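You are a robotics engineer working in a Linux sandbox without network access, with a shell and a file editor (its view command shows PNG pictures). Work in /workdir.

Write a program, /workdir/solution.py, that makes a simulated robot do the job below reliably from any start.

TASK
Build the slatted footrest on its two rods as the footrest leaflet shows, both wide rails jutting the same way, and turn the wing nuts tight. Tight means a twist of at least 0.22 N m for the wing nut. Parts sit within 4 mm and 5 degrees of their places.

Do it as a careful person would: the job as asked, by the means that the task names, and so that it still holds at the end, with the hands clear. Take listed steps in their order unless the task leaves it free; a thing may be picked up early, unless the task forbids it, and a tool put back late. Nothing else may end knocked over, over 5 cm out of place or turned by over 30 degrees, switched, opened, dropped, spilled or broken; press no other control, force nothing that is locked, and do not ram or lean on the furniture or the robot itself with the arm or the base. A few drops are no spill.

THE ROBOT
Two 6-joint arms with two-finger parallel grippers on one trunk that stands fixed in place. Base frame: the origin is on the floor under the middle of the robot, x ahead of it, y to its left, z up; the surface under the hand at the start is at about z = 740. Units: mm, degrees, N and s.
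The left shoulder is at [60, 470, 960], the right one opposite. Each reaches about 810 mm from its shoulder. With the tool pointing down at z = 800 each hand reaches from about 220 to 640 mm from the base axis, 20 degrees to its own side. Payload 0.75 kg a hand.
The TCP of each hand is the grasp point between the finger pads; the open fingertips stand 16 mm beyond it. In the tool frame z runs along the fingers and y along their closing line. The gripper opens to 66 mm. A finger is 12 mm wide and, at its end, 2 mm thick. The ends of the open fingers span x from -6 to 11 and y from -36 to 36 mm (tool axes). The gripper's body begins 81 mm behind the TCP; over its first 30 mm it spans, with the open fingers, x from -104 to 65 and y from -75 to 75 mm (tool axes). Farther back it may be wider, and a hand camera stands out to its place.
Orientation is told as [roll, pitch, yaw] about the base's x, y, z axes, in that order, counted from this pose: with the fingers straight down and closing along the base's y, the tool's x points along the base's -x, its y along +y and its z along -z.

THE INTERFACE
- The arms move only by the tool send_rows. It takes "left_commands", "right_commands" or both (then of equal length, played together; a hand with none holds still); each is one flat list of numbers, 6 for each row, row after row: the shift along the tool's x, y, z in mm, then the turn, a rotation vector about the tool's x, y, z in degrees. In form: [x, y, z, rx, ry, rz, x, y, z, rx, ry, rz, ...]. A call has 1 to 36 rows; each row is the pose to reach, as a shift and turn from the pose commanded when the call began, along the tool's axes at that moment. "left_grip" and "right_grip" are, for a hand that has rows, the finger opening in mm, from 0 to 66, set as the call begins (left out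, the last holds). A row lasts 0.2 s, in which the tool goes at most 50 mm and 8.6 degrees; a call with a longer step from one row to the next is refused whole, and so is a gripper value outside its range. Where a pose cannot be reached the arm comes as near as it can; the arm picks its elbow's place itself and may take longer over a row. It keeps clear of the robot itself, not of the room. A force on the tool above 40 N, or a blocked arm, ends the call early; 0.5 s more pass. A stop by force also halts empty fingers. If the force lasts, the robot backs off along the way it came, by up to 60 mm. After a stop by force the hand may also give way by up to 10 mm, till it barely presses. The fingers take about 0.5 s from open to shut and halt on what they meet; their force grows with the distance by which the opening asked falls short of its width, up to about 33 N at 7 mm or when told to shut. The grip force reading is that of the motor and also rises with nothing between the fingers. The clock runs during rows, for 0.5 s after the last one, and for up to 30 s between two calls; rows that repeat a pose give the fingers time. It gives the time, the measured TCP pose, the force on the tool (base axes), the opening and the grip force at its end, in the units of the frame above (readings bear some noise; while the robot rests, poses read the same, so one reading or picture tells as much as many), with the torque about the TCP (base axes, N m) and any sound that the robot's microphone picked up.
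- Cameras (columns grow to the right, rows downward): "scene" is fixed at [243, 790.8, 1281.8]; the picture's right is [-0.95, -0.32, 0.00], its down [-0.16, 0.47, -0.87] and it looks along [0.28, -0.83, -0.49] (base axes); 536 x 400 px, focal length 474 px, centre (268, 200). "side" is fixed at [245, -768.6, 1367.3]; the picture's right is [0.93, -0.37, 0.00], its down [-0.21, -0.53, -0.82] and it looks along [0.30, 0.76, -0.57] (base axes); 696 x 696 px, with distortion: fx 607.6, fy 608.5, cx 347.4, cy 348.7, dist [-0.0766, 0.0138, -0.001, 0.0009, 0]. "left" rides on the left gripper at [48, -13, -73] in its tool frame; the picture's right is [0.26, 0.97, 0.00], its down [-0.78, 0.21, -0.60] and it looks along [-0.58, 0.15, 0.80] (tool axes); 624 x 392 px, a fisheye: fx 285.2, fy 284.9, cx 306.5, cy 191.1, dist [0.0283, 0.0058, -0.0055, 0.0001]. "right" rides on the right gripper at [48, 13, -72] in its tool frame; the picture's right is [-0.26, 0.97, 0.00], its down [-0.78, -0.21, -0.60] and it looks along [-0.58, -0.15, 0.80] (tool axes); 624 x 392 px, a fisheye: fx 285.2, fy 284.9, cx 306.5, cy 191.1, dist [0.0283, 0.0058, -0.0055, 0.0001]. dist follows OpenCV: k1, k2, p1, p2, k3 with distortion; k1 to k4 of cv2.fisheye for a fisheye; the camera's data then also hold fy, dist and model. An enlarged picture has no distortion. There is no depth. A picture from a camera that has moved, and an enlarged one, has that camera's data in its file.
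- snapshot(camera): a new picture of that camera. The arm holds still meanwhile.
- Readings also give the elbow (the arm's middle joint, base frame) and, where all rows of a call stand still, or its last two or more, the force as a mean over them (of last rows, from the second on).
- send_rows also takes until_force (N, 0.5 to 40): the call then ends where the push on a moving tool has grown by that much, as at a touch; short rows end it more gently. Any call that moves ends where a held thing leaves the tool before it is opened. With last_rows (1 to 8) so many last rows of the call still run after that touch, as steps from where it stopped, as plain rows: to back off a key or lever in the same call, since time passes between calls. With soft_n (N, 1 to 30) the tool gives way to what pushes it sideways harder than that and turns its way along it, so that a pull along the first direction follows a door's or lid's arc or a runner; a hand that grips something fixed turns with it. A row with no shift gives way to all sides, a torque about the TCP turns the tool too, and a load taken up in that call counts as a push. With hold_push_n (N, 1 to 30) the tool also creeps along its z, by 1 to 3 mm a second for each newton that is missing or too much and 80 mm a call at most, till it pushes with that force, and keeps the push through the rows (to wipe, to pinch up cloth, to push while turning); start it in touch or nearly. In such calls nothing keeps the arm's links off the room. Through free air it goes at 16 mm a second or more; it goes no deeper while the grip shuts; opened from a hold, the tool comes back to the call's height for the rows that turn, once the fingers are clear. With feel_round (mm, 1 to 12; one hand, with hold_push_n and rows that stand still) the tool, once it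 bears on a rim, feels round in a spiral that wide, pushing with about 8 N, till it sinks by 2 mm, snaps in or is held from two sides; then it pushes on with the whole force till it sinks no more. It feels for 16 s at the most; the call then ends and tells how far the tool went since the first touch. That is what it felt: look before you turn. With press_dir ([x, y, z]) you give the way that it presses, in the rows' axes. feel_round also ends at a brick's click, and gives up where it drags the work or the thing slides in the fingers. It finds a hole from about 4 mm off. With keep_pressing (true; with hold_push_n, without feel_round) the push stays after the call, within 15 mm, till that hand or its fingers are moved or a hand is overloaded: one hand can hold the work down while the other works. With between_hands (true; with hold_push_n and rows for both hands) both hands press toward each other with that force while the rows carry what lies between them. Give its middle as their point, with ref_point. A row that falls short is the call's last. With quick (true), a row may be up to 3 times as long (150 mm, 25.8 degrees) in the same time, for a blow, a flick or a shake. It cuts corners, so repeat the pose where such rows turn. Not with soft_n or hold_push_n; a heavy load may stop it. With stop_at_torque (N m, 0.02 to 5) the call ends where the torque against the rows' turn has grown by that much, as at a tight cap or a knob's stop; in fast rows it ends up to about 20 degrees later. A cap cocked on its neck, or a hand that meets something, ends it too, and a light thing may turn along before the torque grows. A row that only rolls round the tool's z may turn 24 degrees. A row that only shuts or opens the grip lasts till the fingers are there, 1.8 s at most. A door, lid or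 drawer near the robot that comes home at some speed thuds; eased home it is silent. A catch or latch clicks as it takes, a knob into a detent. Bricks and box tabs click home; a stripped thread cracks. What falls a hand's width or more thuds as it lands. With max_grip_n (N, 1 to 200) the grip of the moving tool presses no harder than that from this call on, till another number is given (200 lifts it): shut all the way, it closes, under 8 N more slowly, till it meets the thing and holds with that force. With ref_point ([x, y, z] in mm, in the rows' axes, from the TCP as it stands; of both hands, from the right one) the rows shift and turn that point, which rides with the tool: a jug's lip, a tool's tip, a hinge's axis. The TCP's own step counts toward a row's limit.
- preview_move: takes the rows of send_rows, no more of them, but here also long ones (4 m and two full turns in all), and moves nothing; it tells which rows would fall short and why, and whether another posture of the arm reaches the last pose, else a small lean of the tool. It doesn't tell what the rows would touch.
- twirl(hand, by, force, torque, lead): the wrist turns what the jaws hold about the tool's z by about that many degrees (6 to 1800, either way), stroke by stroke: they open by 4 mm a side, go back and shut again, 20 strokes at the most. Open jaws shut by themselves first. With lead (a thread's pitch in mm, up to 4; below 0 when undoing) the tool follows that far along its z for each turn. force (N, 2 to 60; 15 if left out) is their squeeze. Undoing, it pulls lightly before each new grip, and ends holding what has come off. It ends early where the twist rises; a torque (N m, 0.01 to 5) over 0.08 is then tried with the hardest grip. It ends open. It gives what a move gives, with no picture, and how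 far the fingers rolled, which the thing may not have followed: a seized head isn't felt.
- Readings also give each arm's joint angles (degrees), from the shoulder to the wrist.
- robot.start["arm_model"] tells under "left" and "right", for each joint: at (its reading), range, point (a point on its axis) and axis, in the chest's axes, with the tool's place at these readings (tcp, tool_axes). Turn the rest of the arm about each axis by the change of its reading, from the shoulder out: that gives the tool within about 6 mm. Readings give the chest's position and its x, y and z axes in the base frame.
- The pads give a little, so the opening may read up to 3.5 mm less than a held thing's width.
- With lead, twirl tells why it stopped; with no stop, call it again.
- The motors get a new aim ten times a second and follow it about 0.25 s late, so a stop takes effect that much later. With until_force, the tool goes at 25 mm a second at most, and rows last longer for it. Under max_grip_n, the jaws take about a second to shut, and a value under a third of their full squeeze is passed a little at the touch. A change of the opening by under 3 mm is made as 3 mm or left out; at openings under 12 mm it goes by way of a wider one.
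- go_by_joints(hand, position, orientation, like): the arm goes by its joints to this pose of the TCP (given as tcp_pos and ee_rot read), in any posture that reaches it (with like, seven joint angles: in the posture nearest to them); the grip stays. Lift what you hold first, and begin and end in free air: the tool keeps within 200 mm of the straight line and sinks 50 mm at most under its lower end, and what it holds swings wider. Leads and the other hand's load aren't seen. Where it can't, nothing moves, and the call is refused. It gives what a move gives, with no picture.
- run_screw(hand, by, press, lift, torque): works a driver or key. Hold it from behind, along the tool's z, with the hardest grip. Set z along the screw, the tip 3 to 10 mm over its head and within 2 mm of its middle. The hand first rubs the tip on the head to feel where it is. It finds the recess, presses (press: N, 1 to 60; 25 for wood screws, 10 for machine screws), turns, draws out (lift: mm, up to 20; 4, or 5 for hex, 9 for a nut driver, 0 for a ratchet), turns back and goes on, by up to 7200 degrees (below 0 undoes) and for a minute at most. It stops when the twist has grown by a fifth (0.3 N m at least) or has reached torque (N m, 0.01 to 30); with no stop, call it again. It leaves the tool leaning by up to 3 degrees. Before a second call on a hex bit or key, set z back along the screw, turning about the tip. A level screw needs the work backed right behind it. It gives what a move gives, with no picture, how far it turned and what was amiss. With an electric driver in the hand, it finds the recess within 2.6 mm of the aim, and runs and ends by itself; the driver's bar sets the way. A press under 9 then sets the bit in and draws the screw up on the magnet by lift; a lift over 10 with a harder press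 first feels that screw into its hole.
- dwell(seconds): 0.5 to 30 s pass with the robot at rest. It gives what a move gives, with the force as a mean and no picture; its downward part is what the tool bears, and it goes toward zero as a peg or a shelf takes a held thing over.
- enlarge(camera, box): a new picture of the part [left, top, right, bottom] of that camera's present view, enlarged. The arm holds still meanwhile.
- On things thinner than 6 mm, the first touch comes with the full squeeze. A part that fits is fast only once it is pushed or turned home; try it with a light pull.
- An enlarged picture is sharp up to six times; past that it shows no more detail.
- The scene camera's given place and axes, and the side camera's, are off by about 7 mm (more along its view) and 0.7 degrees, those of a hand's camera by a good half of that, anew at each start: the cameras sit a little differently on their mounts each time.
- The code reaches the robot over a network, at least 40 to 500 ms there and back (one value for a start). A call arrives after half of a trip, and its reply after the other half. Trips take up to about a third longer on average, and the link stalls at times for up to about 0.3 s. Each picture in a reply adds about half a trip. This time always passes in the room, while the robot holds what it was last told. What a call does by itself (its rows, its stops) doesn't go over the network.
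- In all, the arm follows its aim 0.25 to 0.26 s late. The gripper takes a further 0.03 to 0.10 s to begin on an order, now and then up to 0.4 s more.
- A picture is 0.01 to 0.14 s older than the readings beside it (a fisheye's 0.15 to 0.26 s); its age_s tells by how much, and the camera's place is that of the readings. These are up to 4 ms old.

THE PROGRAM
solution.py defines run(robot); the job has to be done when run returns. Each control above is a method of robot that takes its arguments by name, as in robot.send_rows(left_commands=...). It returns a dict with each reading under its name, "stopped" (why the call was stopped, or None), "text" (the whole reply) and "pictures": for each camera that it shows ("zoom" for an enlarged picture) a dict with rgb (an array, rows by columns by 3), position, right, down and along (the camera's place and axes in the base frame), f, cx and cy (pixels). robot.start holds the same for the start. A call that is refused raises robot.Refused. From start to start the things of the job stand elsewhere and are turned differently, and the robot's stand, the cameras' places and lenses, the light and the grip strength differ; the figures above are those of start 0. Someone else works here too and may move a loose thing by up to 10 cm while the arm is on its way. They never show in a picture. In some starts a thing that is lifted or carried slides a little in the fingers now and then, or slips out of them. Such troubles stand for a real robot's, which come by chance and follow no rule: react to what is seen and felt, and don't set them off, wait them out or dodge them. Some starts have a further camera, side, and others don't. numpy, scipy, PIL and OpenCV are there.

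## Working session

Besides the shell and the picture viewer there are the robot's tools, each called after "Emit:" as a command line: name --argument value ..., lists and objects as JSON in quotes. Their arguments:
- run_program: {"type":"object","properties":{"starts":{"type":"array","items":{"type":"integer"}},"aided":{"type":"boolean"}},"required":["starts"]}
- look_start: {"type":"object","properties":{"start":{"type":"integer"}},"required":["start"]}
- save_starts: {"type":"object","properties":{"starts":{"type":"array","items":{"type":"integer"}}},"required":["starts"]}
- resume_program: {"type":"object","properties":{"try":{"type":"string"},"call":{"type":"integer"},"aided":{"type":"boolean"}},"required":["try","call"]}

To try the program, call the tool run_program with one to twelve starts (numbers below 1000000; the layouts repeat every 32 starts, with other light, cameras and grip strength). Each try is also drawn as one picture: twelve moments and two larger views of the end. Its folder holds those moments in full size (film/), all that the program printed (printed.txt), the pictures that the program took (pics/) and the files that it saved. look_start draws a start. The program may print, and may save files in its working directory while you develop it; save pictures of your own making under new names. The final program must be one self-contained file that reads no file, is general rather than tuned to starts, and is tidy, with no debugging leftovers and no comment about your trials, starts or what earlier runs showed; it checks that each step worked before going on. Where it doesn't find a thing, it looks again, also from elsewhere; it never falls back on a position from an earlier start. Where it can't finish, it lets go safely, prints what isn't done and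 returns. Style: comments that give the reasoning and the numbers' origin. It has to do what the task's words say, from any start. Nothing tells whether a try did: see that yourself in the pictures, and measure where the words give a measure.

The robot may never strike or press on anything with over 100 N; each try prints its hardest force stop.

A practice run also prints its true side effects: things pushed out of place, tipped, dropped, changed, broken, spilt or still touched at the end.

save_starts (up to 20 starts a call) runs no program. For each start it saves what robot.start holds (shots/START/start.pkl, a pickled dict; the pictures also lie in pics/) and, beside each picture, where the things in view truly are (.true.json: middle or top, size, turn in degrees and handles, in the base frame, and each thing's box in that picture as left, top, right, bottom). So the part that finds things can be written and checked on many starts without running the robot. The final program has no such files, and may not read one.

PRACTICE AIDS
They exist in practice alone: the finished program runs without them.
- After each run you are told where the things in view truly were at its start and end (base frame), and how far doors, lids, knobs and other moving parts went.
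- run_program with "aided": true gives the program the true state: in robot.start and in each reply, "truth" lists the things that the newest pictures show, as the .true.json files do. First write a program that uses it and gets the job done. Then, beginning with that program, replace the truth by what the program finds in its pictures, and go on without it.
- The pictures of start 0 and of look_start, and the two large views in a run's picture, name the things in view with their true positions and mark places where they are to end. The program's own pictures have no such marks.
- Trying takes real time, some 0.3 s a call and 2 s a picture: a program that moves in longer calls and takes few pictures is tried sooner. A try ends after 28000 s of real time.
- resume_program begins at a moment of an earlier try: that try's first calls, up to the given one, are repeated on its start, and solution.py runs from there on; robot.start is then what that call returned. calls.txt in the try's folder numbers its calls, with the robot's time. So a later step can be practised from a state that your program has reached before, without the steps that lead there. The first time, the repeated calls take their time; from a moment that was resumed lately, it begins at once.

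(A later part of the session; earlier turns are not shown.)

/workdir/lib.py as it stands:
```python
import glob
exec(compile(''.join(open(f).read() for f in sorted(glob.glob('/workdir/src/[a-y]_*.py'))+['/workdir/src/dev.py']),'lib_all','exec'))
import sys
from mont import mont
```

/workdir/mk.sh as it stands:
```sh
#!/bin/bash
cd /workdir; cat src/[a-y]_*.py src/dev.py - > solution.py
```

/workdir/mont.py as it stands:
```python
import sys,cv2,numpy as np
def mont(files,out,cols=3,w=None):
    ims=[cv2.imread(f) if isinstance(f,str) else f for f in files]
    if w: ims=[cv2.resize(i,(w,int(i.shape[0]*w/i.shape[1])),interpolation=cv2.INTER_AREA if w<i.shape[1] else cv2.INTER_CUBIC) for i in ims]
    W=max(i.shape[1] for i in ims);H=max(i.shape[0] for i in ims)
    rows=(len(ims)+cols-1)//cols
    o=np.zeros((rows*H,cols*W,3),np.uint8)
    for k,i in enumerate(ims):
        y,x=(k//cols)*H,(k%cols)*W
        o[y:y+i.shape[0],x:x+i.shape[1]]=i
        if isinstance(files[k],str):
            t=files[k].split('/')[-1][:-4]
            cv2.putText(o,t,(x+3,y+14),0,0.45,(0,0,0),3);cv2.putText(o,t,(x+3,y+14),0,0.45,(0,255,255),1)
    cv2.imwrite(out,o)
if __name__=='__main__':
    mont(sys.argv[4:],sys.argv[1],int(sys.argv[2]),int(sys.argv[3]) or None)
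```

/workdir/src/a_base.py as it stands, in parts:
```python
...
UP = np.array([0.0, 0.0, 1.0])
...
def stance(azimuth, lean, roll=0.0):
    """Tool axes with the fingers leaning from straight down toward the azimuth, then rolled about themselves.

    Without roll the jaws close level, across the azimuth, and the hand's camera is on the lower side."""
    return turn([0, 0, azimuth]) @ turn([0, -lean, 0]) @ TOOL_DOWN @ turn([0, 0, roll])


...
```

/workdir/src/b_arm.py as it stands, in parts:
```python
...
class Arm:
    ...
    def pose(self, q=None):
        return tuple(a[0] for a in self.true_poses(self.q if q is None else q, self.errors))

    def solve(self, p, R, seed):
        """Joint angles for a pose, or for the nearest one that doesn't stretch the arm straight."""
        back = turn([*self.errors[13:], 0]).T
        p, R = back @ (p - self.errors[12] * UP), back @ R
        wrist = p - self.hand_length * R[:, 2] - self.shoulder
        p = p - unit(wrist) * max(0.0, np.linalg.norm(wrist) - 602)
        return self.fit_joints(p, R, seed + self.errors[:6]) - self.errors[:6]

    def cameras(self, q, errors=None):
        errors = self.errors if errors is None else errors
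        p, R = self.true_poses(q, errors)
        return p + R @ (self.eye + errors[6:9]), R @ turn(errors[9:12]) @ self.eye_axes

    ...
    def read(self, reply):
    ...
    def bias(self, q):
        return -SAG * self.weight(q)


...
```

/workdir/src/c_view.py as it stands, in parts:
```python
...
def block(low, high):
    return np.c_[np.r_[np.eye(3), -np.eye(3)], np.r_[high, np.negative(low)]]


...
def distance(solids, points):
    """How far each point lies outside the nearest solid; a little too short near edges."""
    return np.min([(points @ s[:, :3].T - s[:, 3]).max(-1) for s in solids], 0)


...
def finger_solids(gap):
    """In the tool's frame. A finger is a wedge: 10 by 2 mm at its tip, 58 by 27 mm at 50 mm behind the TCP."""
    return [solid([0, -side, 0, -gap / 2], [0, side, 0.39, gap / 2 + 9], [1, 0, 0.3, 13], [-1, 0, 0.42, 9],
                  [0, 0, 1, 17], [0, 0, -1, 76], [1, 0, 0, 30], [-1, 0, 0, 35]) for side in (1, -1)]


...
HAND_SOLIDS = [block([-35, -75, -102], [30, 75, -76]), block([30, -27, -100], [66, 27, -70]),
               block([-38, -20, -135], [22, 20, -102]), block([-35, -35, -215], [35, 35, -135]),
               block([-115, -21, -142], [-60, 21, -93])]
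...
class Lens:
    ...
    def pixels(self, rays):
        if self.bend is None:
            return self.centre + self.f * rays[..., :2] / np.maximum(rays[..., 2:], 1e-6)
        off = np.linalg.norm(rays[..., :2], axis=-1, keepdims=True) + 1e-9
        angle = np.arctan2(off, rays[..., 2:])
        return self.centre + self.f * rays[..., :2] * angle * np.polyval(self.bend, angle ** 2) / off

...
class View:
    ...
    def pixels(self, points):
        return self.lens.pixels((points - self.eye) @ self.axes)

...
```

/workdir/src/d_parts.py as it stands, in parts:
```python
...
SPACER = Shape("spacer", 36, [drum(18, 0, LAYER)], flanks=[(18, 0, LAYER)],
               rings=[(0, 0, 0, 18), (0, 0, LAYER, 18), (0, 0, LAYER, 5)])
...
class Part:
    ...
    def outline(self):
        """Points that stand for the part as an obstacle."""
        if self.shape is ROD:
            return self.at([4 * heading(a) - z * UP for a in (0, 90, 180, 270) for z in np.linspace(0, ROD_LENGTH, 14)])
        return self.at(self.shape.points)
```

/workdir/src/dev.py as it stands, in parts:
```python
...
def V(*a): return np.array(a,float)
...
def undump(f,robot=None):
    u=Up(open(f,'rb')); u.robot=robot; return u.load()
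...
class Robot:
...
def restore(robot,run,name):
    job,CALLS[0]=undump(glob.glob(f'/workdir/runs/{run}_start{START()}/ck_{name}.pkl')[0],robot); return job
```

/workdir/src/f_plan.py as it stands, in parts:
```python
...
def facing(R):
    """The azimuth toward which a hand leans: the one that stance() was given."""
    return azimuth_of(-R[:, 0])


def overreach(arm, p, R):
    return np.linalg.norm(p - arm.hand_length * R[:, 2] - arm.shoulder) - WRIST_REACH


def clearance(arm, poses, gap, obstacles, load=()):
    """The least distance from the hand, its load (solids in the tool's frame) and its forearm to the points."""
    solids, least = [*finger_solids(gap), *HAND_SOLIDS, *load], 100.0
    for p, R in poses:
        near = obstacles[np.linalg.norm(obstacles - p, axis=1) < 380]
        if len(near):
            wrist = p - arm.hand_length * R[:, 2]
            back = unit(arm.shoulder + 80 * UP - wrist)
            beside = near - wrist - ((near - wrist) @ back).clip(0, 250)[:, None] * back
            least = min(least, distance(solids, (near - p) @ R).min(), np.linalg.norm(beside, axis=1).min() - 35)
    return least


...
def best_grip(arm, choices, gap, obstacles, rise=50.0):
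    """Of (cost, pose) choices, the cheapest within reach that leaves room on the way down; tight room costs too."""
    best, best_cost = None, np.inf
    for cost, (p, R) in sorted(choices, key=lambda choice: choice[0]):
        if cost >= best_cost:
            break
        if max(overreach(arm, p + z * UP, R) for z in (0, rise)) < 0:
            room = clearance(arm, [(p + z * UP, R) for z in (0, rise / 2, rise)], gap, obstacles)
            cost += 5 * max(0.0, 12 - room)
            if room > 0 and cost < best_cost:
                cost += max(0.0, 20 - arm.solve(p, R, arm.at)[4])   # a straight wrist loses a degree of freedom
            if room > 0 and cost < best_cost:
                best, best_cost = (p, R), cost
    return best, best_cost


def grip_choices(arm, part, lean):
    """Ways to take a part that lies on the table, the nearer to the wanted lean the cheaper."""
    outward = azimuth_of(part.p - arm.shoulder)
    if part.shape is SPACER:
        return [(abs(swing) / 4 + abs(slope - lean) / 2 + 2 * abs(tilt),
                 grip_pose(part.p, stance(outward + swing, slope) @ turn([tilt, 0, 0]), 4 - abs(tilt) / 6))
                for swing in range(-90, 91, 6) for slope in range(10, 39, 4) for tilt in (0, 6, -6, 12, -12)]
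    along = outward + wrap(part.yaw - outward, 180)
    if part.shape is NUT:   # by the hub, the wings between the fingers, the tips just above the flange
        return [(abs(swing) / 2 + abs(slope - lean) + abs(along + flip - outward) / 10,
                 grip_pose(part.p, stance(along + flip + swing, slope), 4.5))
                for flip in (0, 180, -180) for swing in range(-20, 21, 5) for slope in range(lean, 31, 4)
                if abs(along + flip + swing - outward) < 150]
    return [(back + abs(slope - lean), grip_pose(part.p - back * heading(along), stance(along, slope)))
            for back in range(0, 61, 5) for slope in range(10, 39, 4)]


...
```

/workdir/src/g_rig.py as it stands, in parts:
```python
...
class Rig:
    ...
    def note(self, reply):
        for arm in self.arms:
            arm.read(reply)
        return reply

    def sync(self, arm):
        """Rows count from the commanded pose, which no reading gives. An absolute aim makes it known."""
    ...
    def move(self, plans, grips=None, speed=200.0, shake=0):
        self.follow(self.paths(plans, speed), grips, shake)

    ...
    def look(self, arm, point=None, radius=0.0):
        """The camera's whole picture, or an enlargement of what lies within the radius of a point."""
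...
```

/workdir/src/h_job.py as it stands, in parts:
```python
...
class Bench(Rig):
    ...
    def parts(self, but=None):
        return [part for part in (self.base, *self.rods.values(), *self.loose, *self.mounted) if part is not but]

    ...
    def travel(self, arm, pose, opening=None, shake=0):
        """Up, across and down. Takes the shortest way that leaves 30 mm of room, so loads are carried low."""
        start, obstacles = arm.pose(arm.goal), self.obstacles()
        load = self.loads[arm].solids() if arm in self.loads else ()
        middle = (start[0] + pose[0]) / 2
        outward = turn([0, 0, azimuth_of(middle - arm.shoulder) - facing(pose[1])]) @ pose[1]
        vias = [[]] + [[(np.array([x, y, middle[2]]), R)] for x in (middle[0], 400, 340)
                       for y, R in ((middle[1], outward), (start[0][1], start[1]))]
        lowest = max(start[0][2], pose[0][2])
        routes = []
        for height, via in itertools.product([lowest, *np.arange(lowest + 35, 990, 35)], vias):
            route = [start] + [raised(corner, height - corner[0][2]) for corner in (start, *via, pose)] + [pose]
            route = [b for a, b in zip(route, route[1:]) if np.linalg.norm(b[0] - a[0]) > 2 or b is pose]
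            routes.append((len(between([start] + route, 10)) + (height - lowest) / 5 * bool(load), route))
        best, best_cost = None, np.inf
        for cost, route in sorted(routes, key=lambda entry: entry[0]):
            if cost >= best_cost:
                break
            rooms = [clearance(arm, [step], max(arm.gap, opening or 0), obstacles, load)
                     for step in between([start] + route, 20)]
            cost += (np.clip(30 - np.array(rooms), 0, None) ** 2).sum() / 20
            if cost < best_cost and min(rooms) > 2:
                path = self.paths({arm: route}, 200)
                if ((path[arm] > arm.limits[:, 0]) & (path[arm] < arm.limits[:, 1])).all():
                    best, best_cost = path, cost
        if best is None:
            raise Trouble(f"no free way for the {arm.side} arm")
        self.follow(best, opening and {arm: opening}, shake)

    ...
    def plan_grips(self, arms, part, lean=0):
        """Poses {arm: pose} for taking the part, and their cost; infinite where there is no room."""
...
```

Emit:
run_program --starts '[0,4,9,13]' --aided true

```text
start 0: the program ran to its end; ended at 131 s after 66 calls; force stops 0; side effects: foot spacer1 is still touched; foot spacer4 is still touched; picture: runs/018_start0/film.png
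truly, at the start (base frame, mm): round spacer middle [457.0, 208.0, 750.0], turned 80.0 degrees; round spacer middle [542.0, 327.0, 750.0], turned 96.0 degrees; footrest slat middle [517.0, -174.0, 750.0], turned 177.0 degrees; round spacer middle [650.0, 166.0, 750.0], turned 105.0 degrees; round spacer middle [537.0, 258.0, 750.0], turned 115.0 degrees; footrest slat middle [679.0, -246.0, 750.0], turned -177.0 degrees; round spacer middle [678.0, 258.0, 750.0], turned 101.0 degrees; round spacer middle [664.0, 348.0, 750.0], turned 115.0 degrees; wide beech rail middle [593.0, -362.0, 750.0], turned -178.0 degrees; wing nut middle [349.0, 209.0, 752.0], turned 120.0 degrees; wing nut middle [468.0, 355.0, 752.0], turned 92.0 degrees; rail with two rods middle [557.0, 30.0, 817.0], turned -90.0 degrees; locking peg middle [469.0, 526.0, 760.0], turned 90.0 degrees; peg rest middle [472.0, 550.0, 750.0], turned -90.0 degrees; locking peg middle [469.0, 574.0, 760.0], turned 90.0 degrees
truly, at the end (base frame, mm): round spacer middle [390.0, -4.0, 794.0], turned 56.0 degrees; round spacer middle [542.0, 327.0, 750.0], turned 96.0 degrees; footrest slat middle [517.0, -174.0, 750.0], turned 177.0 degrees; round spacer middle [650.0, 166.0, 750.0], turned 105.0 degrees; round spacer middle [538.0, 259.0, 794.0], turned 113.0 degrees; footrest slat middle [679.0, -246.0, 750.0], turned -177.0 degrees; round spacer middle [678.0, 258.0, 750.0], turned 101.0 degrees; round spacer middle [664.0, 348.0, 750.0], turned 115.0 degrees; wide beech rail middle [593.0, -362.0, 750.0], turned -178.0 degrees; wing nut middle [349.0, 209.0, 752.0], turned 120.0 degrees; wing nut middle [468.0, 355.0, 752.0], turned 92.0 degrees; rail with two rods middle [557.0, 30.0, 817.0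], turned -90.0 degrees; locking peg middle [469.0, 526.0, 760.0], turned 90.0 degrees; peg rest middle [472.0, 550.0, 750.0], turned -90.0 degrees; footrest leaflet middle [813.0, 93.0, 873.0], turned -90.0 degrees; tote side middle [541.0, 580.0, 788.0], turned -90.0 degrees

start 4: the program ran to its end; ended at 123 s after 66 calls; force stops 0; side effects: foot spacer1 is still touched; foot spacer2 is still touched; picture: runs/018_start4/film.png
truly, at the start (base frame, mm): round spacer middle [452.0, 155.0, 750.0], turned 64.0 degrees; round spacer middle [511.0, 322.0, 750.0], turned 55.0 degrees; footrest slat middle [581.0, -177.0, 750.0], turned -178.0 degrees; round spacer middle [537.0, 241.0, 750.0], turned 59.0 degrees; round spacer middle [601.0, 229.0, 750.0], turned 65.0 degrees; footrest slat middle [557.0, -260.0, 750.0], turned 177.0 degrees; round spacer middle [656.0, 167.0, 750.0], turned 101.0 degrees; round spacer middle [636.0, 341.0, 750.0], turned 86.0 degrees; wide beech rail middle [512.0, -361.0, 750.0], turned 178.0 degrees; wing nut middle [461.0, 248.0, 752.0], turned 86.0 degrees; wing nut middle [443.0, 336.0, 752.0], turned 78.0 degrees; rail with two rods middle [557.0, 30.0, 817.0], turned -90.0 degrees; locking peg middle [469.0, 526.0, 760.0], turned 90.0 degrees; peg rest middle [472.0, 550.0, 750.0], turned -90.0 degrees; locking peg middle [469.0, 575.0, 760.0], turned 90.0 degrees; tote side middle [541.0, 580.0, 788.0], turned -90.0 degrees
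truly, at the end (base frame, mm): round spacer middle [452.0, 156.0, 797.0], turned 65.0 degrees; round spacer middle [400.0, -5.0, 796.0], turned 14.0 degrees; footrest slat middle [581.0, -177.0, 750.0], turned -178.0 degrees; round spacer middle [537.0, 241.0, 750.0], turned 59.0 degrees; round spacer middle [601.0, 229.0, 750.0], turned 65.0 degrees; footrest slat middle [557.0, -260.0, 750.0], turned 177.0 degrees; round spacer middle [656.0, 167.0, 750.0], turned 101.0 degrees; round spacer middle [636.0, 341.0, 750.0], turned 86.0 degrees; wide beech rail middle [512.0, -361.0, 750.0], turned 178.0 degrees; wing nut middle [461.0, 248.0, 752.0], turned 86.0 degrees; wing nut middle [443.0, 336.0, 752.0], turned 78.0 degrees; rail with two rods middle [557.0, 30.0, 817.0], turned -90.0 degrees; locking peg middle [469.0, 526.0, 760.0], turned 90.0 degrees; footrest leaflet middle [830.0, 79.0, 873.0], turned -86.0 degrees; peg rest middle [472.0, 550.0, 750.0], turned -90.0 degrees; locking peg middle [469.0, 575.0, 760.0], turned 90.0 degrees

start 9: the program ran to its end; ended at 106 s after 66 calls; force stops 0; side effects: foot spacer1 is still touched; foot spacer2 is still touched; picture: runs/018_start9/film.png
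truly, at the start (base frame, mm): round spacer middle [527.0, 252.0, 750.0], turned 88.0 degrees; round spacer middle [449.0, 252.0, 750.0], turned 106.0 degrees; footrest slat middle [582.0, -185.0, 750.0], turned 180.0 degrees; round spacer middle [702.0, 166.0, 750.0], turned 76.0 degrees; round spacer middle [611.0, 299.0, 750.0], turned 93.0 degrees; footrest slat middle [592.0, -256.0, 750.0], turned 176.0 degrees; round spacer middle [719.0, 245.0, 750.0], turned 86.0 degrees; round spacer middle [627.0, 369.0, 750.0], turned 85.0 degrees; wide beech rail middle [598.0, -339.0, 750.0], turned 178.0 degrees; wing nut middle [388.0, 160.0, 752.0], turned 133.0 degrees; wing nut middle [485.0, 338.0, 752.0], turned 96.0 degrees; rail with two rods middle [557.0, 30.0, 817.0], turned -90.0 degrees; locking peg middle [469.0, 526.0, 760.0], turned 90.0 degrees; peg rest middle [472.0, 550.0, 750.0], turned -90.0 degrees; locking peg middle [469.0, 574.0, 760.0], turned 90.0 degrees
truly, at the end (base frame, mm): round spacer middle [527.0, 251.0, 793.0], turned 87.0 degrees; round spacer middle [399.0, -1.0, 796.0], turned 79.0 degrees; footrest slat middle [582.0, -185.0, 750.0], turned 180.0 degrees; round spacer middle [702.0, 166.0, 750.0], turned 76.0 degrees; round spacer middle [611.0, 299.0, 750.0], turned 93.0 degrees; footrest slat middle [592.0, -256.0, 750.0], turned 176.0 degrees; round spacer middle [719.0, 245.0, 750.0], turned 86.0 degrees; round spacer middle [627.0, 369.0, 750.0], turned 85.0 degrees; wide beech rail middle [598.0, -339.0, 750.0], turned 178.0 degrees; wing nut middle [388.0, 160.0, 752.0], turned 133.0 degrees; wing nut middle [485.0, 338.0, 752.0], turned 96.0 degrees; rail with two rods middle [557.0, 30.0, 817.0], turned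 -90.0 degrees; locking peg middle [469.0, 526.0, 760.0], turned 90.0 degrees; peg rest middle [472.0, 550.0, 750.0], turned -90.0 degrees; tote side middle [541.0, 580.0, 788.0], turned -90.0 degrees; locking peg middle [469.0, 574.0, 760.0], turned 90.0 degrees

start 13: the program ran to its end; ended at 71 s after 44 calls; force stops 0; side effects: none; picture: runs/018_start13/film.png
truly, at the start (base frame, mm): round spacer middle [507.0, 253.0, 750.0], turned 77.0 degrees; round spacer middle [511.0, 319.0, 750.0], turned 129.0 degrees; footrest slat middle [558.0, -183.0, 750.0], turned 177.0 degrees; round spacer middle [665.0, 179.0, 750.0], turned 88.0 degrees; round spacer middle [611.0, 288.0, 750.0], turned 107.0 degrees; footrest slat middle [562.0, -256.0, 750.0], turned -177.0 degrees; round spacer middle [628.0, 122.0, 750.0], turned 72.0 degrees; round spacer middle [734.0, 325.0, 750.0], turned 117.0 degrees; wide beech rail middle [624.0, -340.0, 750.0], turned -176.0 degrees; wing nut middle [441.0, 144.0, 752.0], turned 101.0 degrees; wing nut middle [342.0, 292.0, 752.0], turned 102.0 degrees; locking peg middle [469.0, 526.0, 760.0], turned 90.0 degrees; rail with two rods middle [557.0, 30.0, 817.0], turned -90.0 degrees; peg rest middle [472.0, 550.0, 750.0], turned -90.0 degrees; locking peg middle [469.0, 575.0, 760.0], turned 90.0 degrees
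truly, at the end (base frame, mm): round spacer middle [507.0, 253.0, 750.0], turned 77.0 degrees; round spacer middle [511.0, 319.0, 750.0], turned 129.0 degrees; footrest slat middle [558.0, -183.0, 750.0], turned 177.0 degrees; round spacer middle [665.0, 179.0, 750.0], turned 88.0 degrees; round spacer middle [611.0, 288.0, 750.0], turned 107.0 degrees; footrest slat middle [562.0, -256.0, 750.0], turned -177.0 degrees; round spacer middle [628.0, 122.0, 750.0], turned 72.0 degrees; round spacer middle [734.0, 325.0, 750.0], turned 117.0 degrees; wide beech rail middle [624.0, -340.0, 750.0], turned -176.0 degrees; wing nut middle [441.0, 144.0, 752.0], turned 101.0 degrees; wing nut middle [342.0, 292.0, 752.0], turned 102.0 degrees; rail with two rods middle [557.0, 30.0, 817.0], turned -90.0 degrees; footrest leaflet middle [841.0, 0.0, 873.0], turned -90.0 degrees; pale trial block middle [632.0, -575.0, 750.0], turned -90.0 degrees; locking peg middle [469.0, 526.0, 760.0], turned 90.0 degrees
Trouble the jaws shut to 0.0 mm on the spacer
```

```bash
cd /workdir && for s in 0 4 9 13; do echo == $s; cat runs/018_start$s/log.txt | cut -c1-260; done; python3 mont.py v/a.png 4 400 runs/018_start0/L*.jpg runs/018_start13/L*.jpg
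```

```text
== 0
39 48s found [('wide rail', ([561.,  30., 741.])), ('rod', ([552., 141., 895.])), ('rod', ([552., -80., 895.])), ('slat', ([ 683., -246.,  740.])), ('wide rail', ([ 598., -362.,  739.])), ('slat', ([ 521., -174.,  740.])), ('spacer', ([670., 349., 740.])), ('s
39 48s CHECKPOINT survey
41 78s hover spacer 0.94 0.94 [0.26 0.71 0.49]
43 84s down [([0.18, 0.09, 1.3 ])]
44 86s shut [(32.3, ([ 0.48, -1.52,  1.82]))]
46 88s load spacer 0.89 [1.92 0.46 1.45] [-0.03  0.1  -0.  ] up [ 0.01 -0.    1.  ]
48 91s load spacer 0.92 [ 0.03 -0.01 -0.05] [0.01 0.02 0.  ] up [ 0. -0.  1.]
49 94s laid [-0.5  -1.04  0.98] [-0.  0.  1.]
54 107s hover spacer 0.95 0.95 [-0.38 -2.31  1.25]
56 113s down [([-0.08,  0.75,  2.13])]
57 114s shut [(34.9, ([0.11, 0.96, 2.33]))]
59 116s load spacer 0.96 [0.16 0.75 1.24] [0.23 0.13 0.  ] up [-0.  0.  1.]
61 121s hover spacer 0.90 0.90 [-0.02  0.52  0.01]
63 126s down [([0.84, 0.85, 0.9 ])]
64 128s shut [(34.3, ([0.46, 0.28, 0.81]))]
66 130s load spacer 0.90 [0.19 1.47 0.87] [-0.01  0.33 -0.  ] up [ 0. -0.  1.]
66 130s CHECKPOINT spacers
== 4
39 41s found [('wide rail', ([551.,  34., 741.])), ('rod', ([540., 144., 895.])), ('rod', ([543., -76., 894.])), ('wide rail', ([ 510., -358.,  740.])), ('slat', ([ 554., -256.,  740.])), ('slat', ([ 578., -173.,  740.])), ('spacer', ([628., 346., 740.])), ('s
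39 41s CHECKPOINT survey
41 72s hover spacer 0.92 0.92 [ 0.2   0.55 -0.01]
43 77s down [([1.44, 0.11, 1.42])]
44 79s shut [(32.7, ([ 2.47, -0.47,  1.79]))]
46 81s load spacer 0.91 [0.16 0.05 0.91] [ 0.08 -0.08 -0.  ] up [ 0.01 -0.    1.  ]
48 85s load spacer 0.92 [ 0.02 -0.01 -0.05] [-0.04 -0.05 -0.  ] up [-0.  0.  1.]
49 88s laid [-0.45 -1.47  0.05] [-0.  0.  1.]
54 100s hover spacer 0.95 0.95 [ 0.32 -1.37  0.57]
56 106s down [([0.48, 1.6 , 2.02])]
57 107s shut [(34.8, ([0.48, 1.71, 2.12]))]
59 108s load spacer 0.95 [-0.2   0.55  1.01] [ 0.12 -0.03 -0.  ] up [ 0. -0.  1.]
61 113s hover spacer 0.92 0.92 [ 0.62  0.7  -0.56]
63 118s down [([ 0.72, -0.31, -0.12])]
64 120s shut [(33.9, ([ 1.06, -0.09,  0.08]))]
66 122s load spacer 0.92 [0.22 0.17 1.1 ] [-0.41  0.14  0.  ] up [-0.    0.01  1.  ]
66 122s CHECKPOINT spacers
== 9
39 32s found [('wide rail', ([553.,  30., 742.])), ('rod', ([543., 140., 895.])), ('rod', ([544., -80., 895.])), ('slat', ([ 591., -254.,  740.])), ('spacer', ([443., 251., 739.])), ('spacer', ([713., 247., 740.])), ('spacer', ([697., 167., 740.])), ('spacer',
39 32s CHECKPOINT survey
41 63s hover spacer 0.91 0.91 [ 1.79 -0.18  0.34]
43 68s down [([0.13, 0.38, 0.05])]
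44 69s shut [(34.9, ([0.85, 0.  , 0.42]))]
46 70s load spacer 0.91 [0.76 0.47 0.56] [0.01 0.09 0.  ] up [-0.  0.  1.]
48 74s load spacer 0.92 [ 0.04 -0.03 -0.09] [ 0.06  0.   -0.  ] up [ 0. -0.  1.]
49 76s laid [ 0.94 -1.9  -0.3 ] [-0.01  0.01  1.  ]
54 87s hover spacer 0.92 0.92 [ 1.19  1.49 -0.57]
56 91s down [([0.52, 1.51, 1.36])]
57 93s shut [(32.5, ([1.86, 0.84, 1.72]))]
59 94s load spacer 0.94 [0.31 0.53 1.39] [-0.08 -0.07  0.  ] up [ 0. -0.  1.]
61 98s hover spacer 0.91 0.91 [ 1.94  0.36 -0.43]
63 103s down [([ 1.02, -0.47,  2.21])]
64 104s shut [(32.3, ([ 0.92, -0.59,  2.2 ]))]
66 106s load spacer 0.90 [ 0.04  0.78 -0.05] [ 0.12  0.66 -0.  ] up [0.01 0.   1.  ]
66 106s CHECKPOINT spacers
== 13
39 33s found [('wide rail', ([547.,  34., 741.])), ('rod', ([536., 144., 895.])), ('rod', ([538., -76., 896.])), ('slat', ([ 550., -178.,  740.])), ('slat', ([ 555., -251.,  740.])), ('wide rail', ([ 618., -335.,  740.])), ('spacer', ([599., 292., 740.])), ('s
39 33s CHECKPOINT survey
41 66s hover spacer 0.92 0.92 [ 1.37 -0.49  0.19]
43 70s down [([-0.96,  0.98, 17.33])]
44 71s shut [(0.0, ([-0.67,  0.87, 18.73]))]
44 71s Trouble the jaws shut to 0.0 mm on the spacer
```

View /workdir/v/a.png

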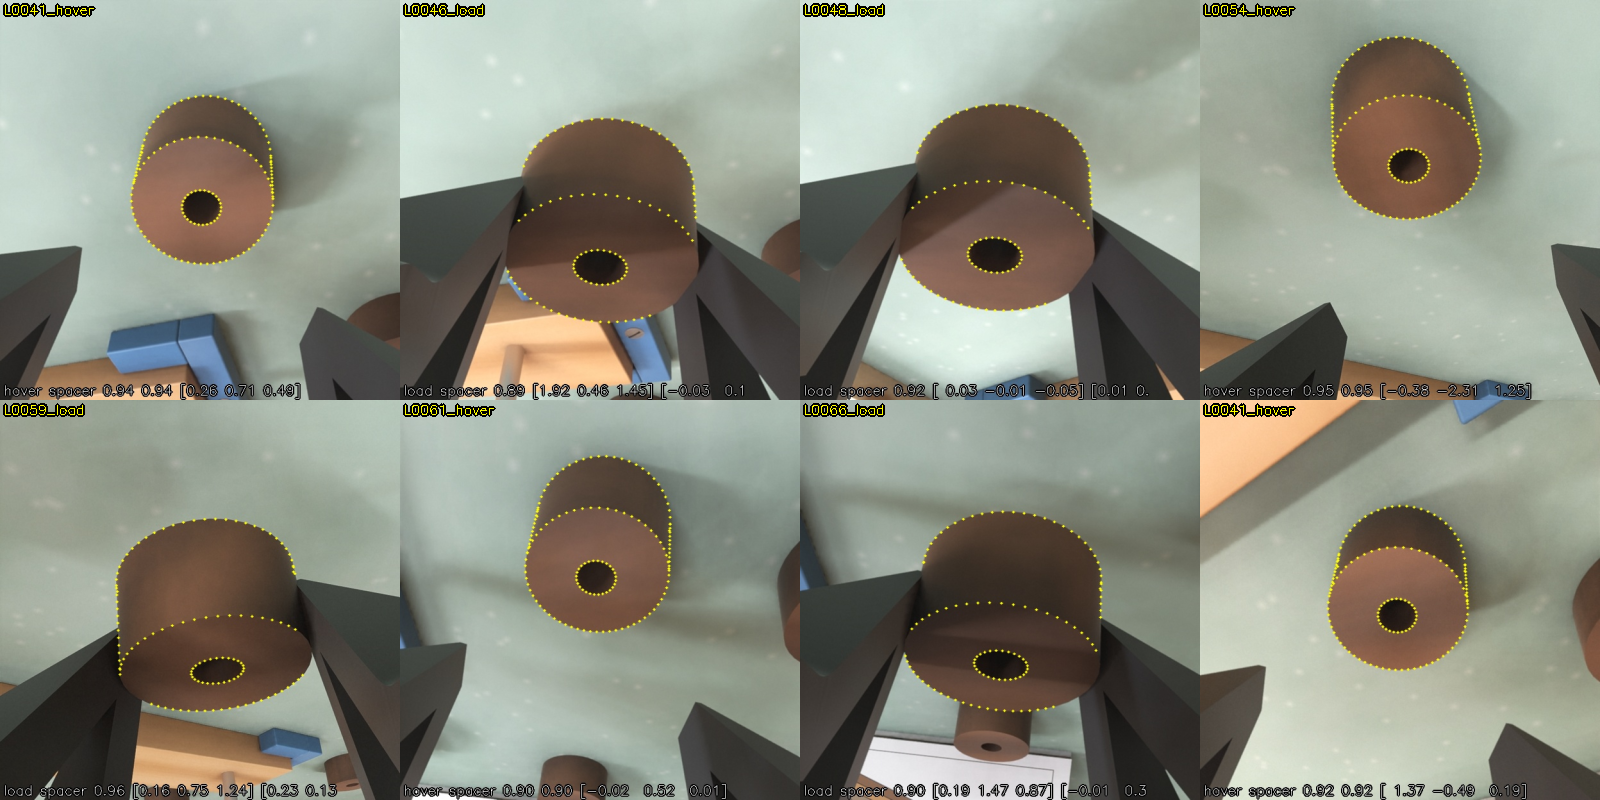

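```bash
cd /workdir && ls runs/018_start13/film | tail -4; python3 mont.py v/a.png 2 800 $(ls runs/018_start13/film/* | tail -2); python3 -c "
from lib import *
m,_=undump('runs/018_start13/ck_survey.pkl'); L=m.left
sp=[p for p in m.loose if p.shape is SPACER]
part=max(sp,key=lambda p:m.plan_grips([L],p,30)[1]); P,c=m.plan_grips([L],part,30); p,R=P[L]
print(part.p,c,p,facing(R),np.degrees(np.arccos(-R[2,2])),R[2,1])
for q in m.parts(part):
    o=(q.outline()-p)@R
    d=[distance([s],o).min() for s in finger_solids(52)+HAND_SOLIDS]
    if min(d)<20: print(q.shape.name,np.round(d), o[distance(finger_solids(52)+HAND_SOLIDS,o).argmin()])
"
```

```text
08_66s.png
09_71s.png
10_71s.png
11_71s.png
[617.35 127.02 739.78] 44.01130512026336 [617.06 127.29 762.42] -43.60525276015076 18.000000000000007 0.0
wide rail [ 34.   5.  52.  38.  73. 102.  87.] [ 17.76 -41.96  -4.1 ]
rod [67. 13.  6. 14. 21.  6. 84.] [  28.88  -41.12 -148.36]
spacer [ 12.  75.  69.  63.  95. 128.  87.] [15.14 48.86 -2.09]
```

View /workdir/v/a.png

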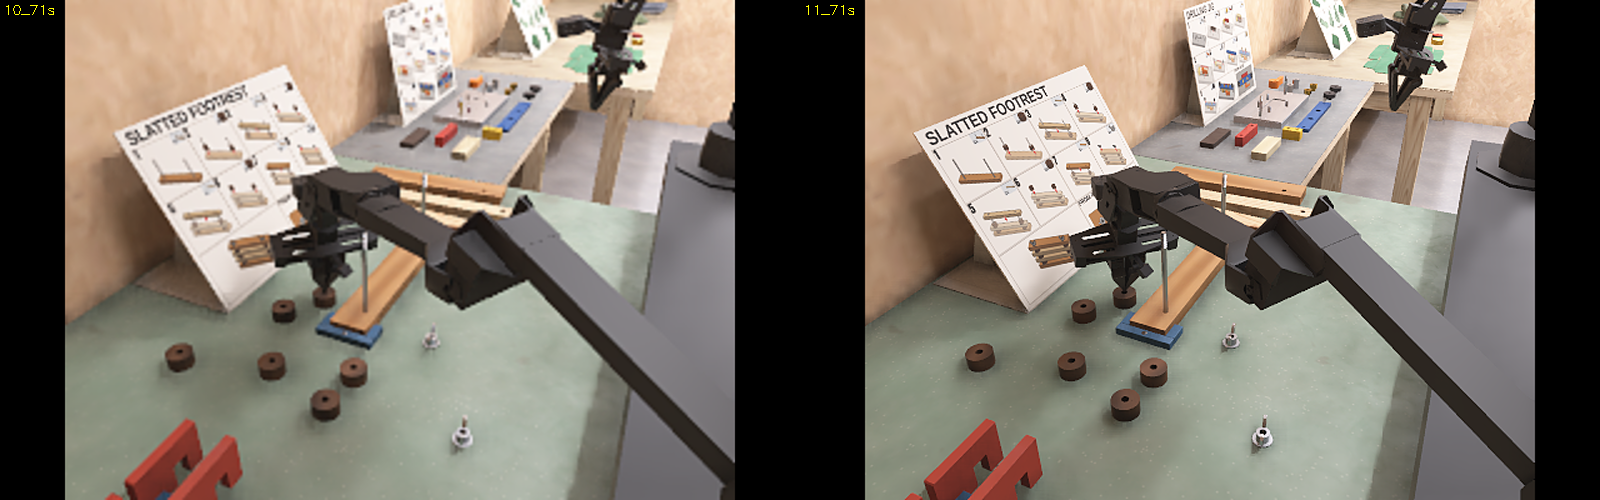

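```bash
cd /workdir && cat > /tmp/r2.py <<'EOF'
def run(robot):
    m=restore(Robot(robot),'018','survey'); L,R=m.arms; m.note(robot.start)
    print(L.pose(),L.force,L.torque,L.gap)
    m.sync(R)
    def draw(v,n):
        p,Rr=L.pose(); im=v.rgb[...,::-1].copy()
        for s in HAND_SOLIDS:
            lo,hi=-s[3:,3],s[:3,3]; C=np.array(list(itertools.product(*zip(lo,hi))))
            for a,b in itertools.combinations(C,2):
                if (a!=b).sum()==1: cv2.polylines(im,[v.pixels(np.linspace(a,b,8)@Rr.T+p).astype(np.int32)],False,(0,255,255),1,cv2.LINE_AA)
        cv2.imwrite(n+'.png',np.c_[v.rgb[...,::-1].transpose(0,2,1),im.transpose(0,2,1)].transpose(0,2,1))
    for k,(p,az,le) in enumerate([((420,-40,930),60,65),((520,-20,940),85,60),((380,60,900),30,75)]):
        m.move({R:[(V(380,-150,980),stance(45,40)),(V(*p),stance(az,le))]})
        draw(m.look(R,V(570,150,860),150),'w%d'%k)
EOF
./mk.sh < /tmp/r2.py
```

```text
(no output)
```

Emit:
resume_program --try "018_start13" --call 43

```text
start 13: the program ran to its end; ended at 83 s after 7 calls; force stops 0; side effects: none; picture: runs/019_start13/film.png
truly, at the start (base frame, mm): round spacer middle [507.0, 253.0, 750.0], turned 77.0 degrees; round spacer middle [511.0, 319.0, 750.0], turned 129.0 degrees; footrest slat middle [558.0, -183.0, 750.0], turned 177.0 degrees; round spacer middle [665.0, 179.0, 750.0], turned 88.0 degrees; round spacer middle [611.0, 288.0, 750.0], turned 107.0 degrees; footrest slat middle [562.0, -256.0, 750.0], turned -177.0 degrees; round spacer middle [628.0, 122.0, 750.0], turned 72.0 degrees; round spacer middle [734.0, 325.0, 750.0], turned 117.0 degrees; wide beech rail middle [624.0, -340.0, 750.0], turned -176.0 degrees; wing nut middle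 [441.0, 144.0, 752.0], turned 101.0 degrees; wing nut middle [342.0, 292.0, 752.0], turned 102.0 degrees; locking peg middle [469.0, 526.0, 760.0], turned 90.0 degrees; rail with two rods middle [557.0, 30.0, 817.0], turned -90.0 degrees; peg rest middle [472.0, 550.0, 750.0], turned -90.0 degrees; locking peg middle [469.0, 575.0, 760.0], turned 90.0 degrees
truly, at the end (base frame, mm): round spacer middle [507.0, 253.0, 750.0], turned 77.0 degrees; round spacer middle [511.0, 319.0, 750.0], turned 129.0 degrees; footrest slat middle [558.0, -183.0, 750.0], turned 177.0 degrees; round spacer middle [665.0, 179.0, 750.0], turned 88.0 degrees; round spacer middle [611.0, 288.0, 750.0], turned 107.0 degrees; footrest slat middle [562.0, -256.0, 750.0], turned -177.0 degrees; round spacer middle [628.0, 122.0, 750.0], turned 72.0 degrees; round spacer middle [734.0, 325.0, 750.0], turned 117.0 degrees; wide beech rail middle [624.0, -340.0, 750.0], turned -176.0 degrees; wing nut middle [441.0, 144.0, 752.0], turned 101.0 degrees; wing nut middle [342.0, 292.0, 752.0], turned 102.0 degrees; rail with two rods middle [557.0, 30.0, 817.0], turned -90.0 degrees; footrest leaflet middle [841.0, 0.0, 873.0], turned -90.0 degrees; locking peg middle [469.0, 526.0, 760.0], turned 90.0 degrees
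(array([617.64, 127.8 , 779.85]), array([[-0.69,  0.69,  0.23],
       [ 0.65,  0.73, -0.22],
       [-0.32,  0.  , -0.95]])) [ 4.1 -2.2  2.7] [ 0.1   0.21 -0.02] 51.8
```

```bash
cd /workdir && python3 mont.py v/a.png 1 1200 runs/019_start13/w[012].png
```

```text
(no output)
```

View /workdir/v/a.png

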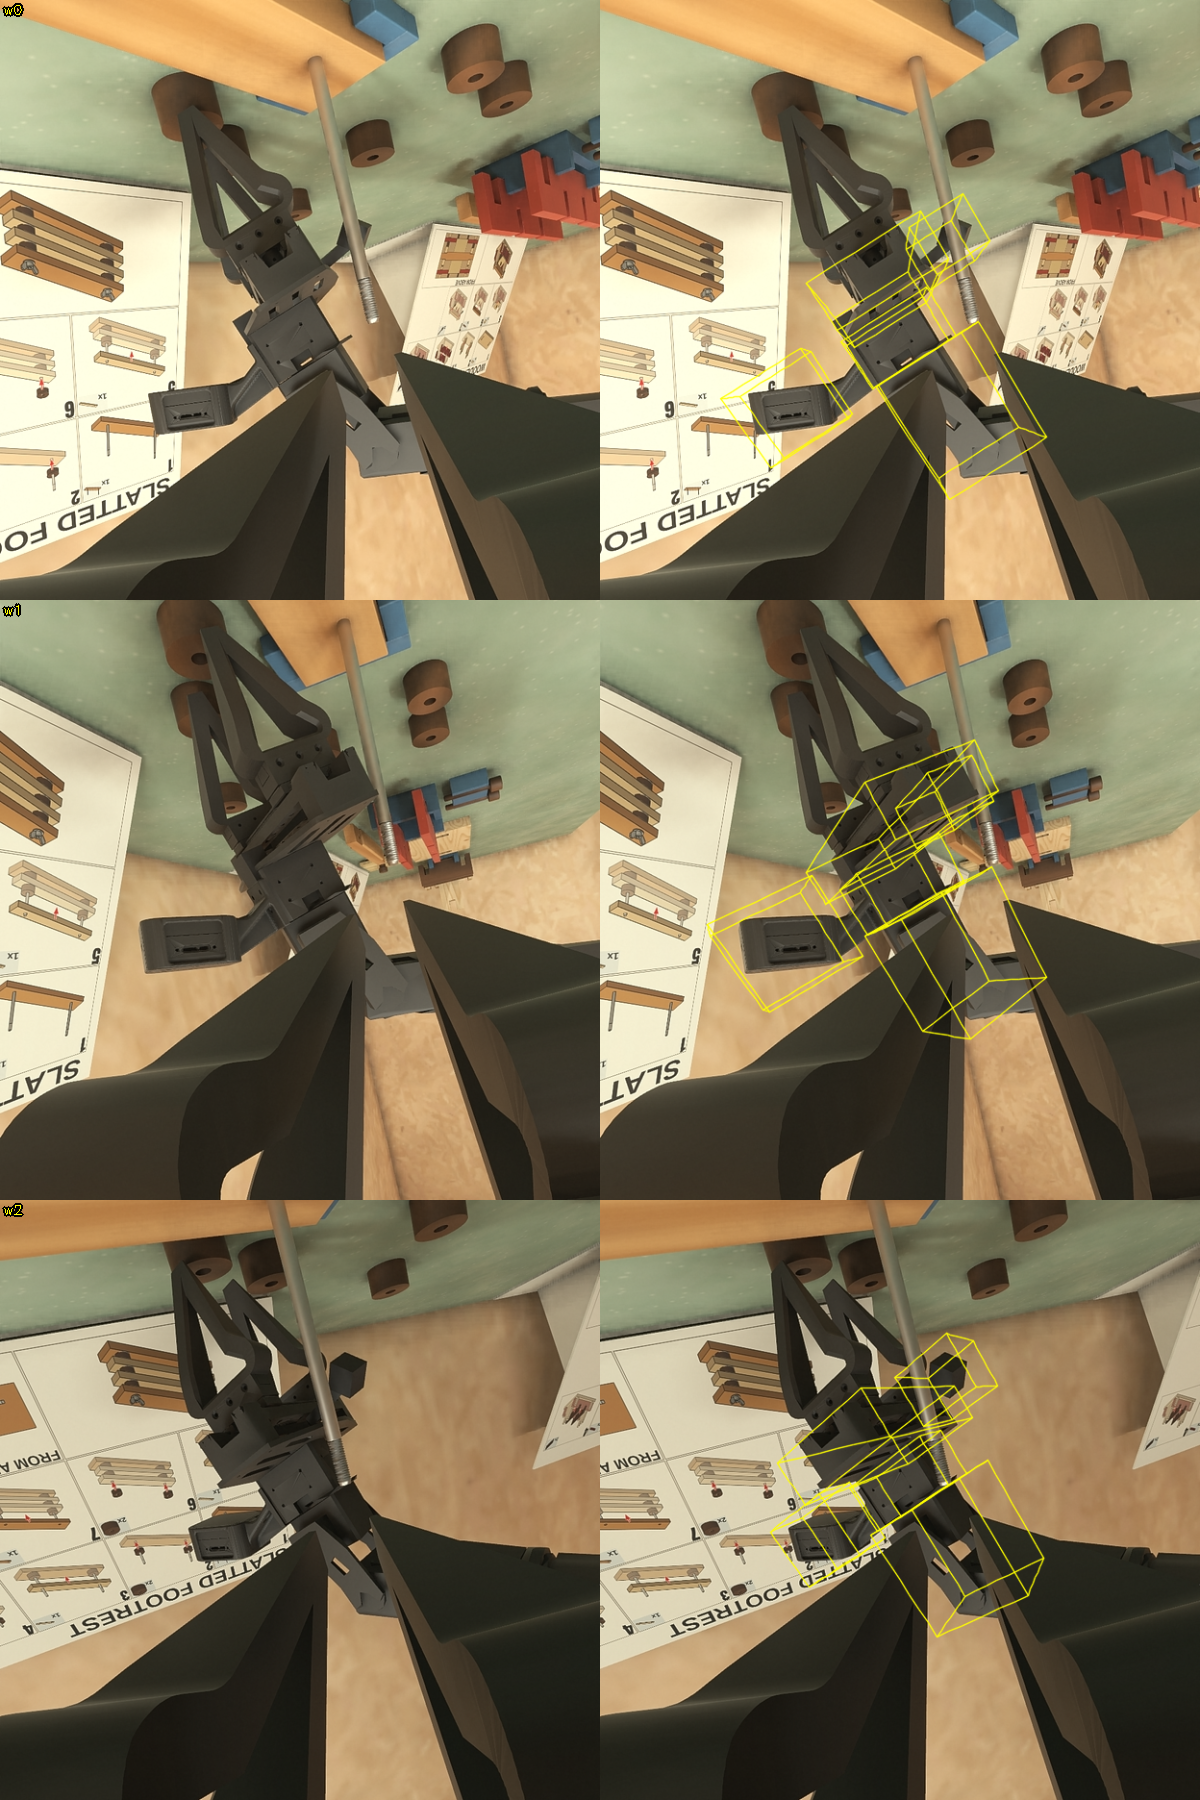

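```bash
cd /workdir && python3 -c "
from lib import *
m,_=undump('runs/018_start13/ck_survey.pkl'); L=m.left
sp=[p for p in m.loose if p.shape is SPACER]
part=max(sp,key=lambda p:m.plan_grips([L],p,30)[1]); P,c=m.plan_grips([L],part,30); p,R=P[L]
for z in (0,17,45): print(L.solve(p+z*UP,R,L.at),overreach(L,p+z*UP,R))
print(L.limits[1], L.bias(L.solve(p,R,L.at)))
"
```

```text
[ 31.92  73.45  23.65   1.04  64.08 -16.75] -2.059075211386812
[ 31.91  71.83  23.65   0.98  65.7  -16.61] -2.0341928468213837
[ 31.9   69.17  23.65   0.9   68.35 -16.39] -0.9335636133891967
[-104.   70.] [[-0.   -1.59 -0.62  0.   -0.    0.  ]]
```

```bash
cd /workdir && python3 - <<'EOF'
s=open('src/f_plan.py').read()
s=s.replace('''            if room > 0 and cost < best_cost:
                cost += max(0.0, 20 - arm.solve(p, R, arm.at)[4])   # a straight wrist loses a degree of freedom
            if room > 0 and cost < best_cost:
                best, best_cost = (p, R), cost
''','''            if room > 0 and cost < best_cost:
                q = arm.solve(p, R, arm.at)
                cost += max(0.0, 20 - q[4])   # a straight wrist loses a degree of freedom
                if arm.allows(q) and cost < best_cost:
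                    best, best_cost = (p, R), cost
''')
s=s.replace("for swing in range(-90, 91, 6) for slope in range(10, 39, 4) for tilt in (0, 6, -6, 12, -12)]","for swing in range(-90, 91, 4) for slope in range(9, 43, 3) for tilt in (0, 6, -6, 12, -12)]")
open('src/f_plan.py','w').write(s)
s=open('src/b_arm.py').read()
s=s.replace('''    def cameras(self''','''    def allows(self, q):
        return ((q > self.limits[:, 0]) & (q < self.limits[:, 1])).all()

    def cameras(self''')
open('src/b_arm.py','w').write(s)
s=open('src/h_job.py').read()
s=s.replace("if ((path[arm] > arm.limits[:, 0]) & (path[arm] < arm.limits[:, 1])).all():","if arm.allows(path[arm]):")
open('src/h_job.py','w').write(s)
s=open('src/c_view.py').read()
s=s.replace("block([-35, -35, -215], [35, 35, -135])","block([-26, -26, -215], [24, 26, -135])")
open('src/c_view.py','w').write(s)
s=open('src/f_plan.py').read()
s=s.replace("np.linalg.norm(beside, axis=1).min() - 35","np.linalg.norm(beside, axis=1).min() - 30")
open('src/f_plan.py','w').write(s)
EOF
python3 t_plan.py
```

```text
1 slat [ 569. -186.  740.] cost 15 room 10.5 az 3 lean 14 tilt 0 t 0.0 [ 569.25 -185.99  762.43]
2 spacer [641. 113. 740.] cost 25 room 7.8 az -42 lean 27 tilt 0 t 0.9 [639.61 114.23 762.78]
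2 slat [ 516. -274.  740.] cost 18 room 10.0 az -1 lean 14 tilt 0 t 0.0 [ 516.25 -274.    762.43]
5 wing nut [467. 153. 740.] cost 19 room 13.3 az -69 lean 10 tilt 0 t 0.1 [467.32 152.16 762.63]
6 slat [ 585. -266.  740.] cost 36 room 6.5 az 2 lean 14 tilt 0 t 0.1 [ 585.25 -265.99  762.43]
6 wide rail [ 593. -338.  740.] cost 21 room 7.9 az -1 lean 22 tilt 0 t 0.0 [ 591.95 -337.98  762.76]
8 spacer [702. 135. 740.] cost 27 room 10.8 az -22 lean 42 tilt -4 t 0.2 [698.2  136.88 762.32]
10 slat [ 574. -250.  740.] cost 41 room 4.6 az 2 lean 18 tilt 0 t 0.1 [ 573.6  -250.01  762.64]
12 slat [ 590. -192.  740.] cost 26 room 6.8 az -0 lean 22 tilt 0 t 0.1 [ 588.95 -192.    762.76]
12 spacer [631. 120. 740.] cost 42 room 5.1 az -38 lean 24 tilt 0 t 2.0 [629.91 120.84 762.78]
12 slat [ 568. -255.  740.] cost 34 room 5.3 az 2 lean 22 tilt 0 t 0.1 [ 566.95 -255.04  762.76]
12 wide rail [ 443. -331.  740.] cost 23 room 9.1 az 2 lean 14 tilt 0 t 0.0 [ 443.25 -330.99  762.43]
13 spacer [628. 122. 740.] cost 42 room 4.8 az -37 lean 21 tilt 0 t 2.2 [627.29 122.54 762.74]
20 slat [ 582. -185.  740.] cost 58 room 0.4 az -0 lean 22 tilt 0 t 0.1 [ 580.95 -185.    762.76]
20 slat [ 566. -240.  740.] cost 58 room 0.4 az 0 lean 22 tilt 0 t 0.1 [ 564.95 -240.    762.76]
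20 wing nut [417. 171. 740.] cost 23 room 8.4 az -86 lean 6 tilt 0 t 0.1 [417.11 169.46 762.24]
22 spacer [685. 175. 740.] cost 24 room 11.1 az -43 lean 31 tilt 5 t 0.6 [682.91 176.36 763.27]
23 slat [ 582. -253.  740.] cost 15 room 8.9 az -0 lean 22 tilt 0 t 0.0 [ 580.95 -253.    762.76]
24 spacer [637. 125. 740.] cost 33 room 7.2 az -37 lean 24 tilt 0 t 1.5 [635.9  125.83 762.78]
25 slat [ 557. -175.  740.] cost 29 room 7.7 az 2 lean 14 tilt 0 t 0.1 [ 557.25 -174.99  762.43]
25 slat [ 587. -241.  740.] cost 15 room 9.0 az -3 lean 22 tilt 0 t 0.0 [ 585.95 -240.94  762.76]
26 wing nut [474. 346. 740.] cost 17 room 11.5 az 92 lean 6 tilt 0 t 0.0 [473.95 347.54 762.24]
30 slat [ 582. -253.  740.] cost 48 room 2.4 az 0 lean 22 tilt 0 t 0.1 [ 580.95 -253.    762.76]
31 slat [ 549. -187.  740.] cost 24 room 7.1 az -3 lean 22 tilt 0 t 0.1 [ 547.95 -186.94  762.76]
31 slat [ 597. -249.  740.] cost 35 room 5.0 az 0 lean 22 tilt 0 t 0.1 [ 595.95 -249.    762.76]
```

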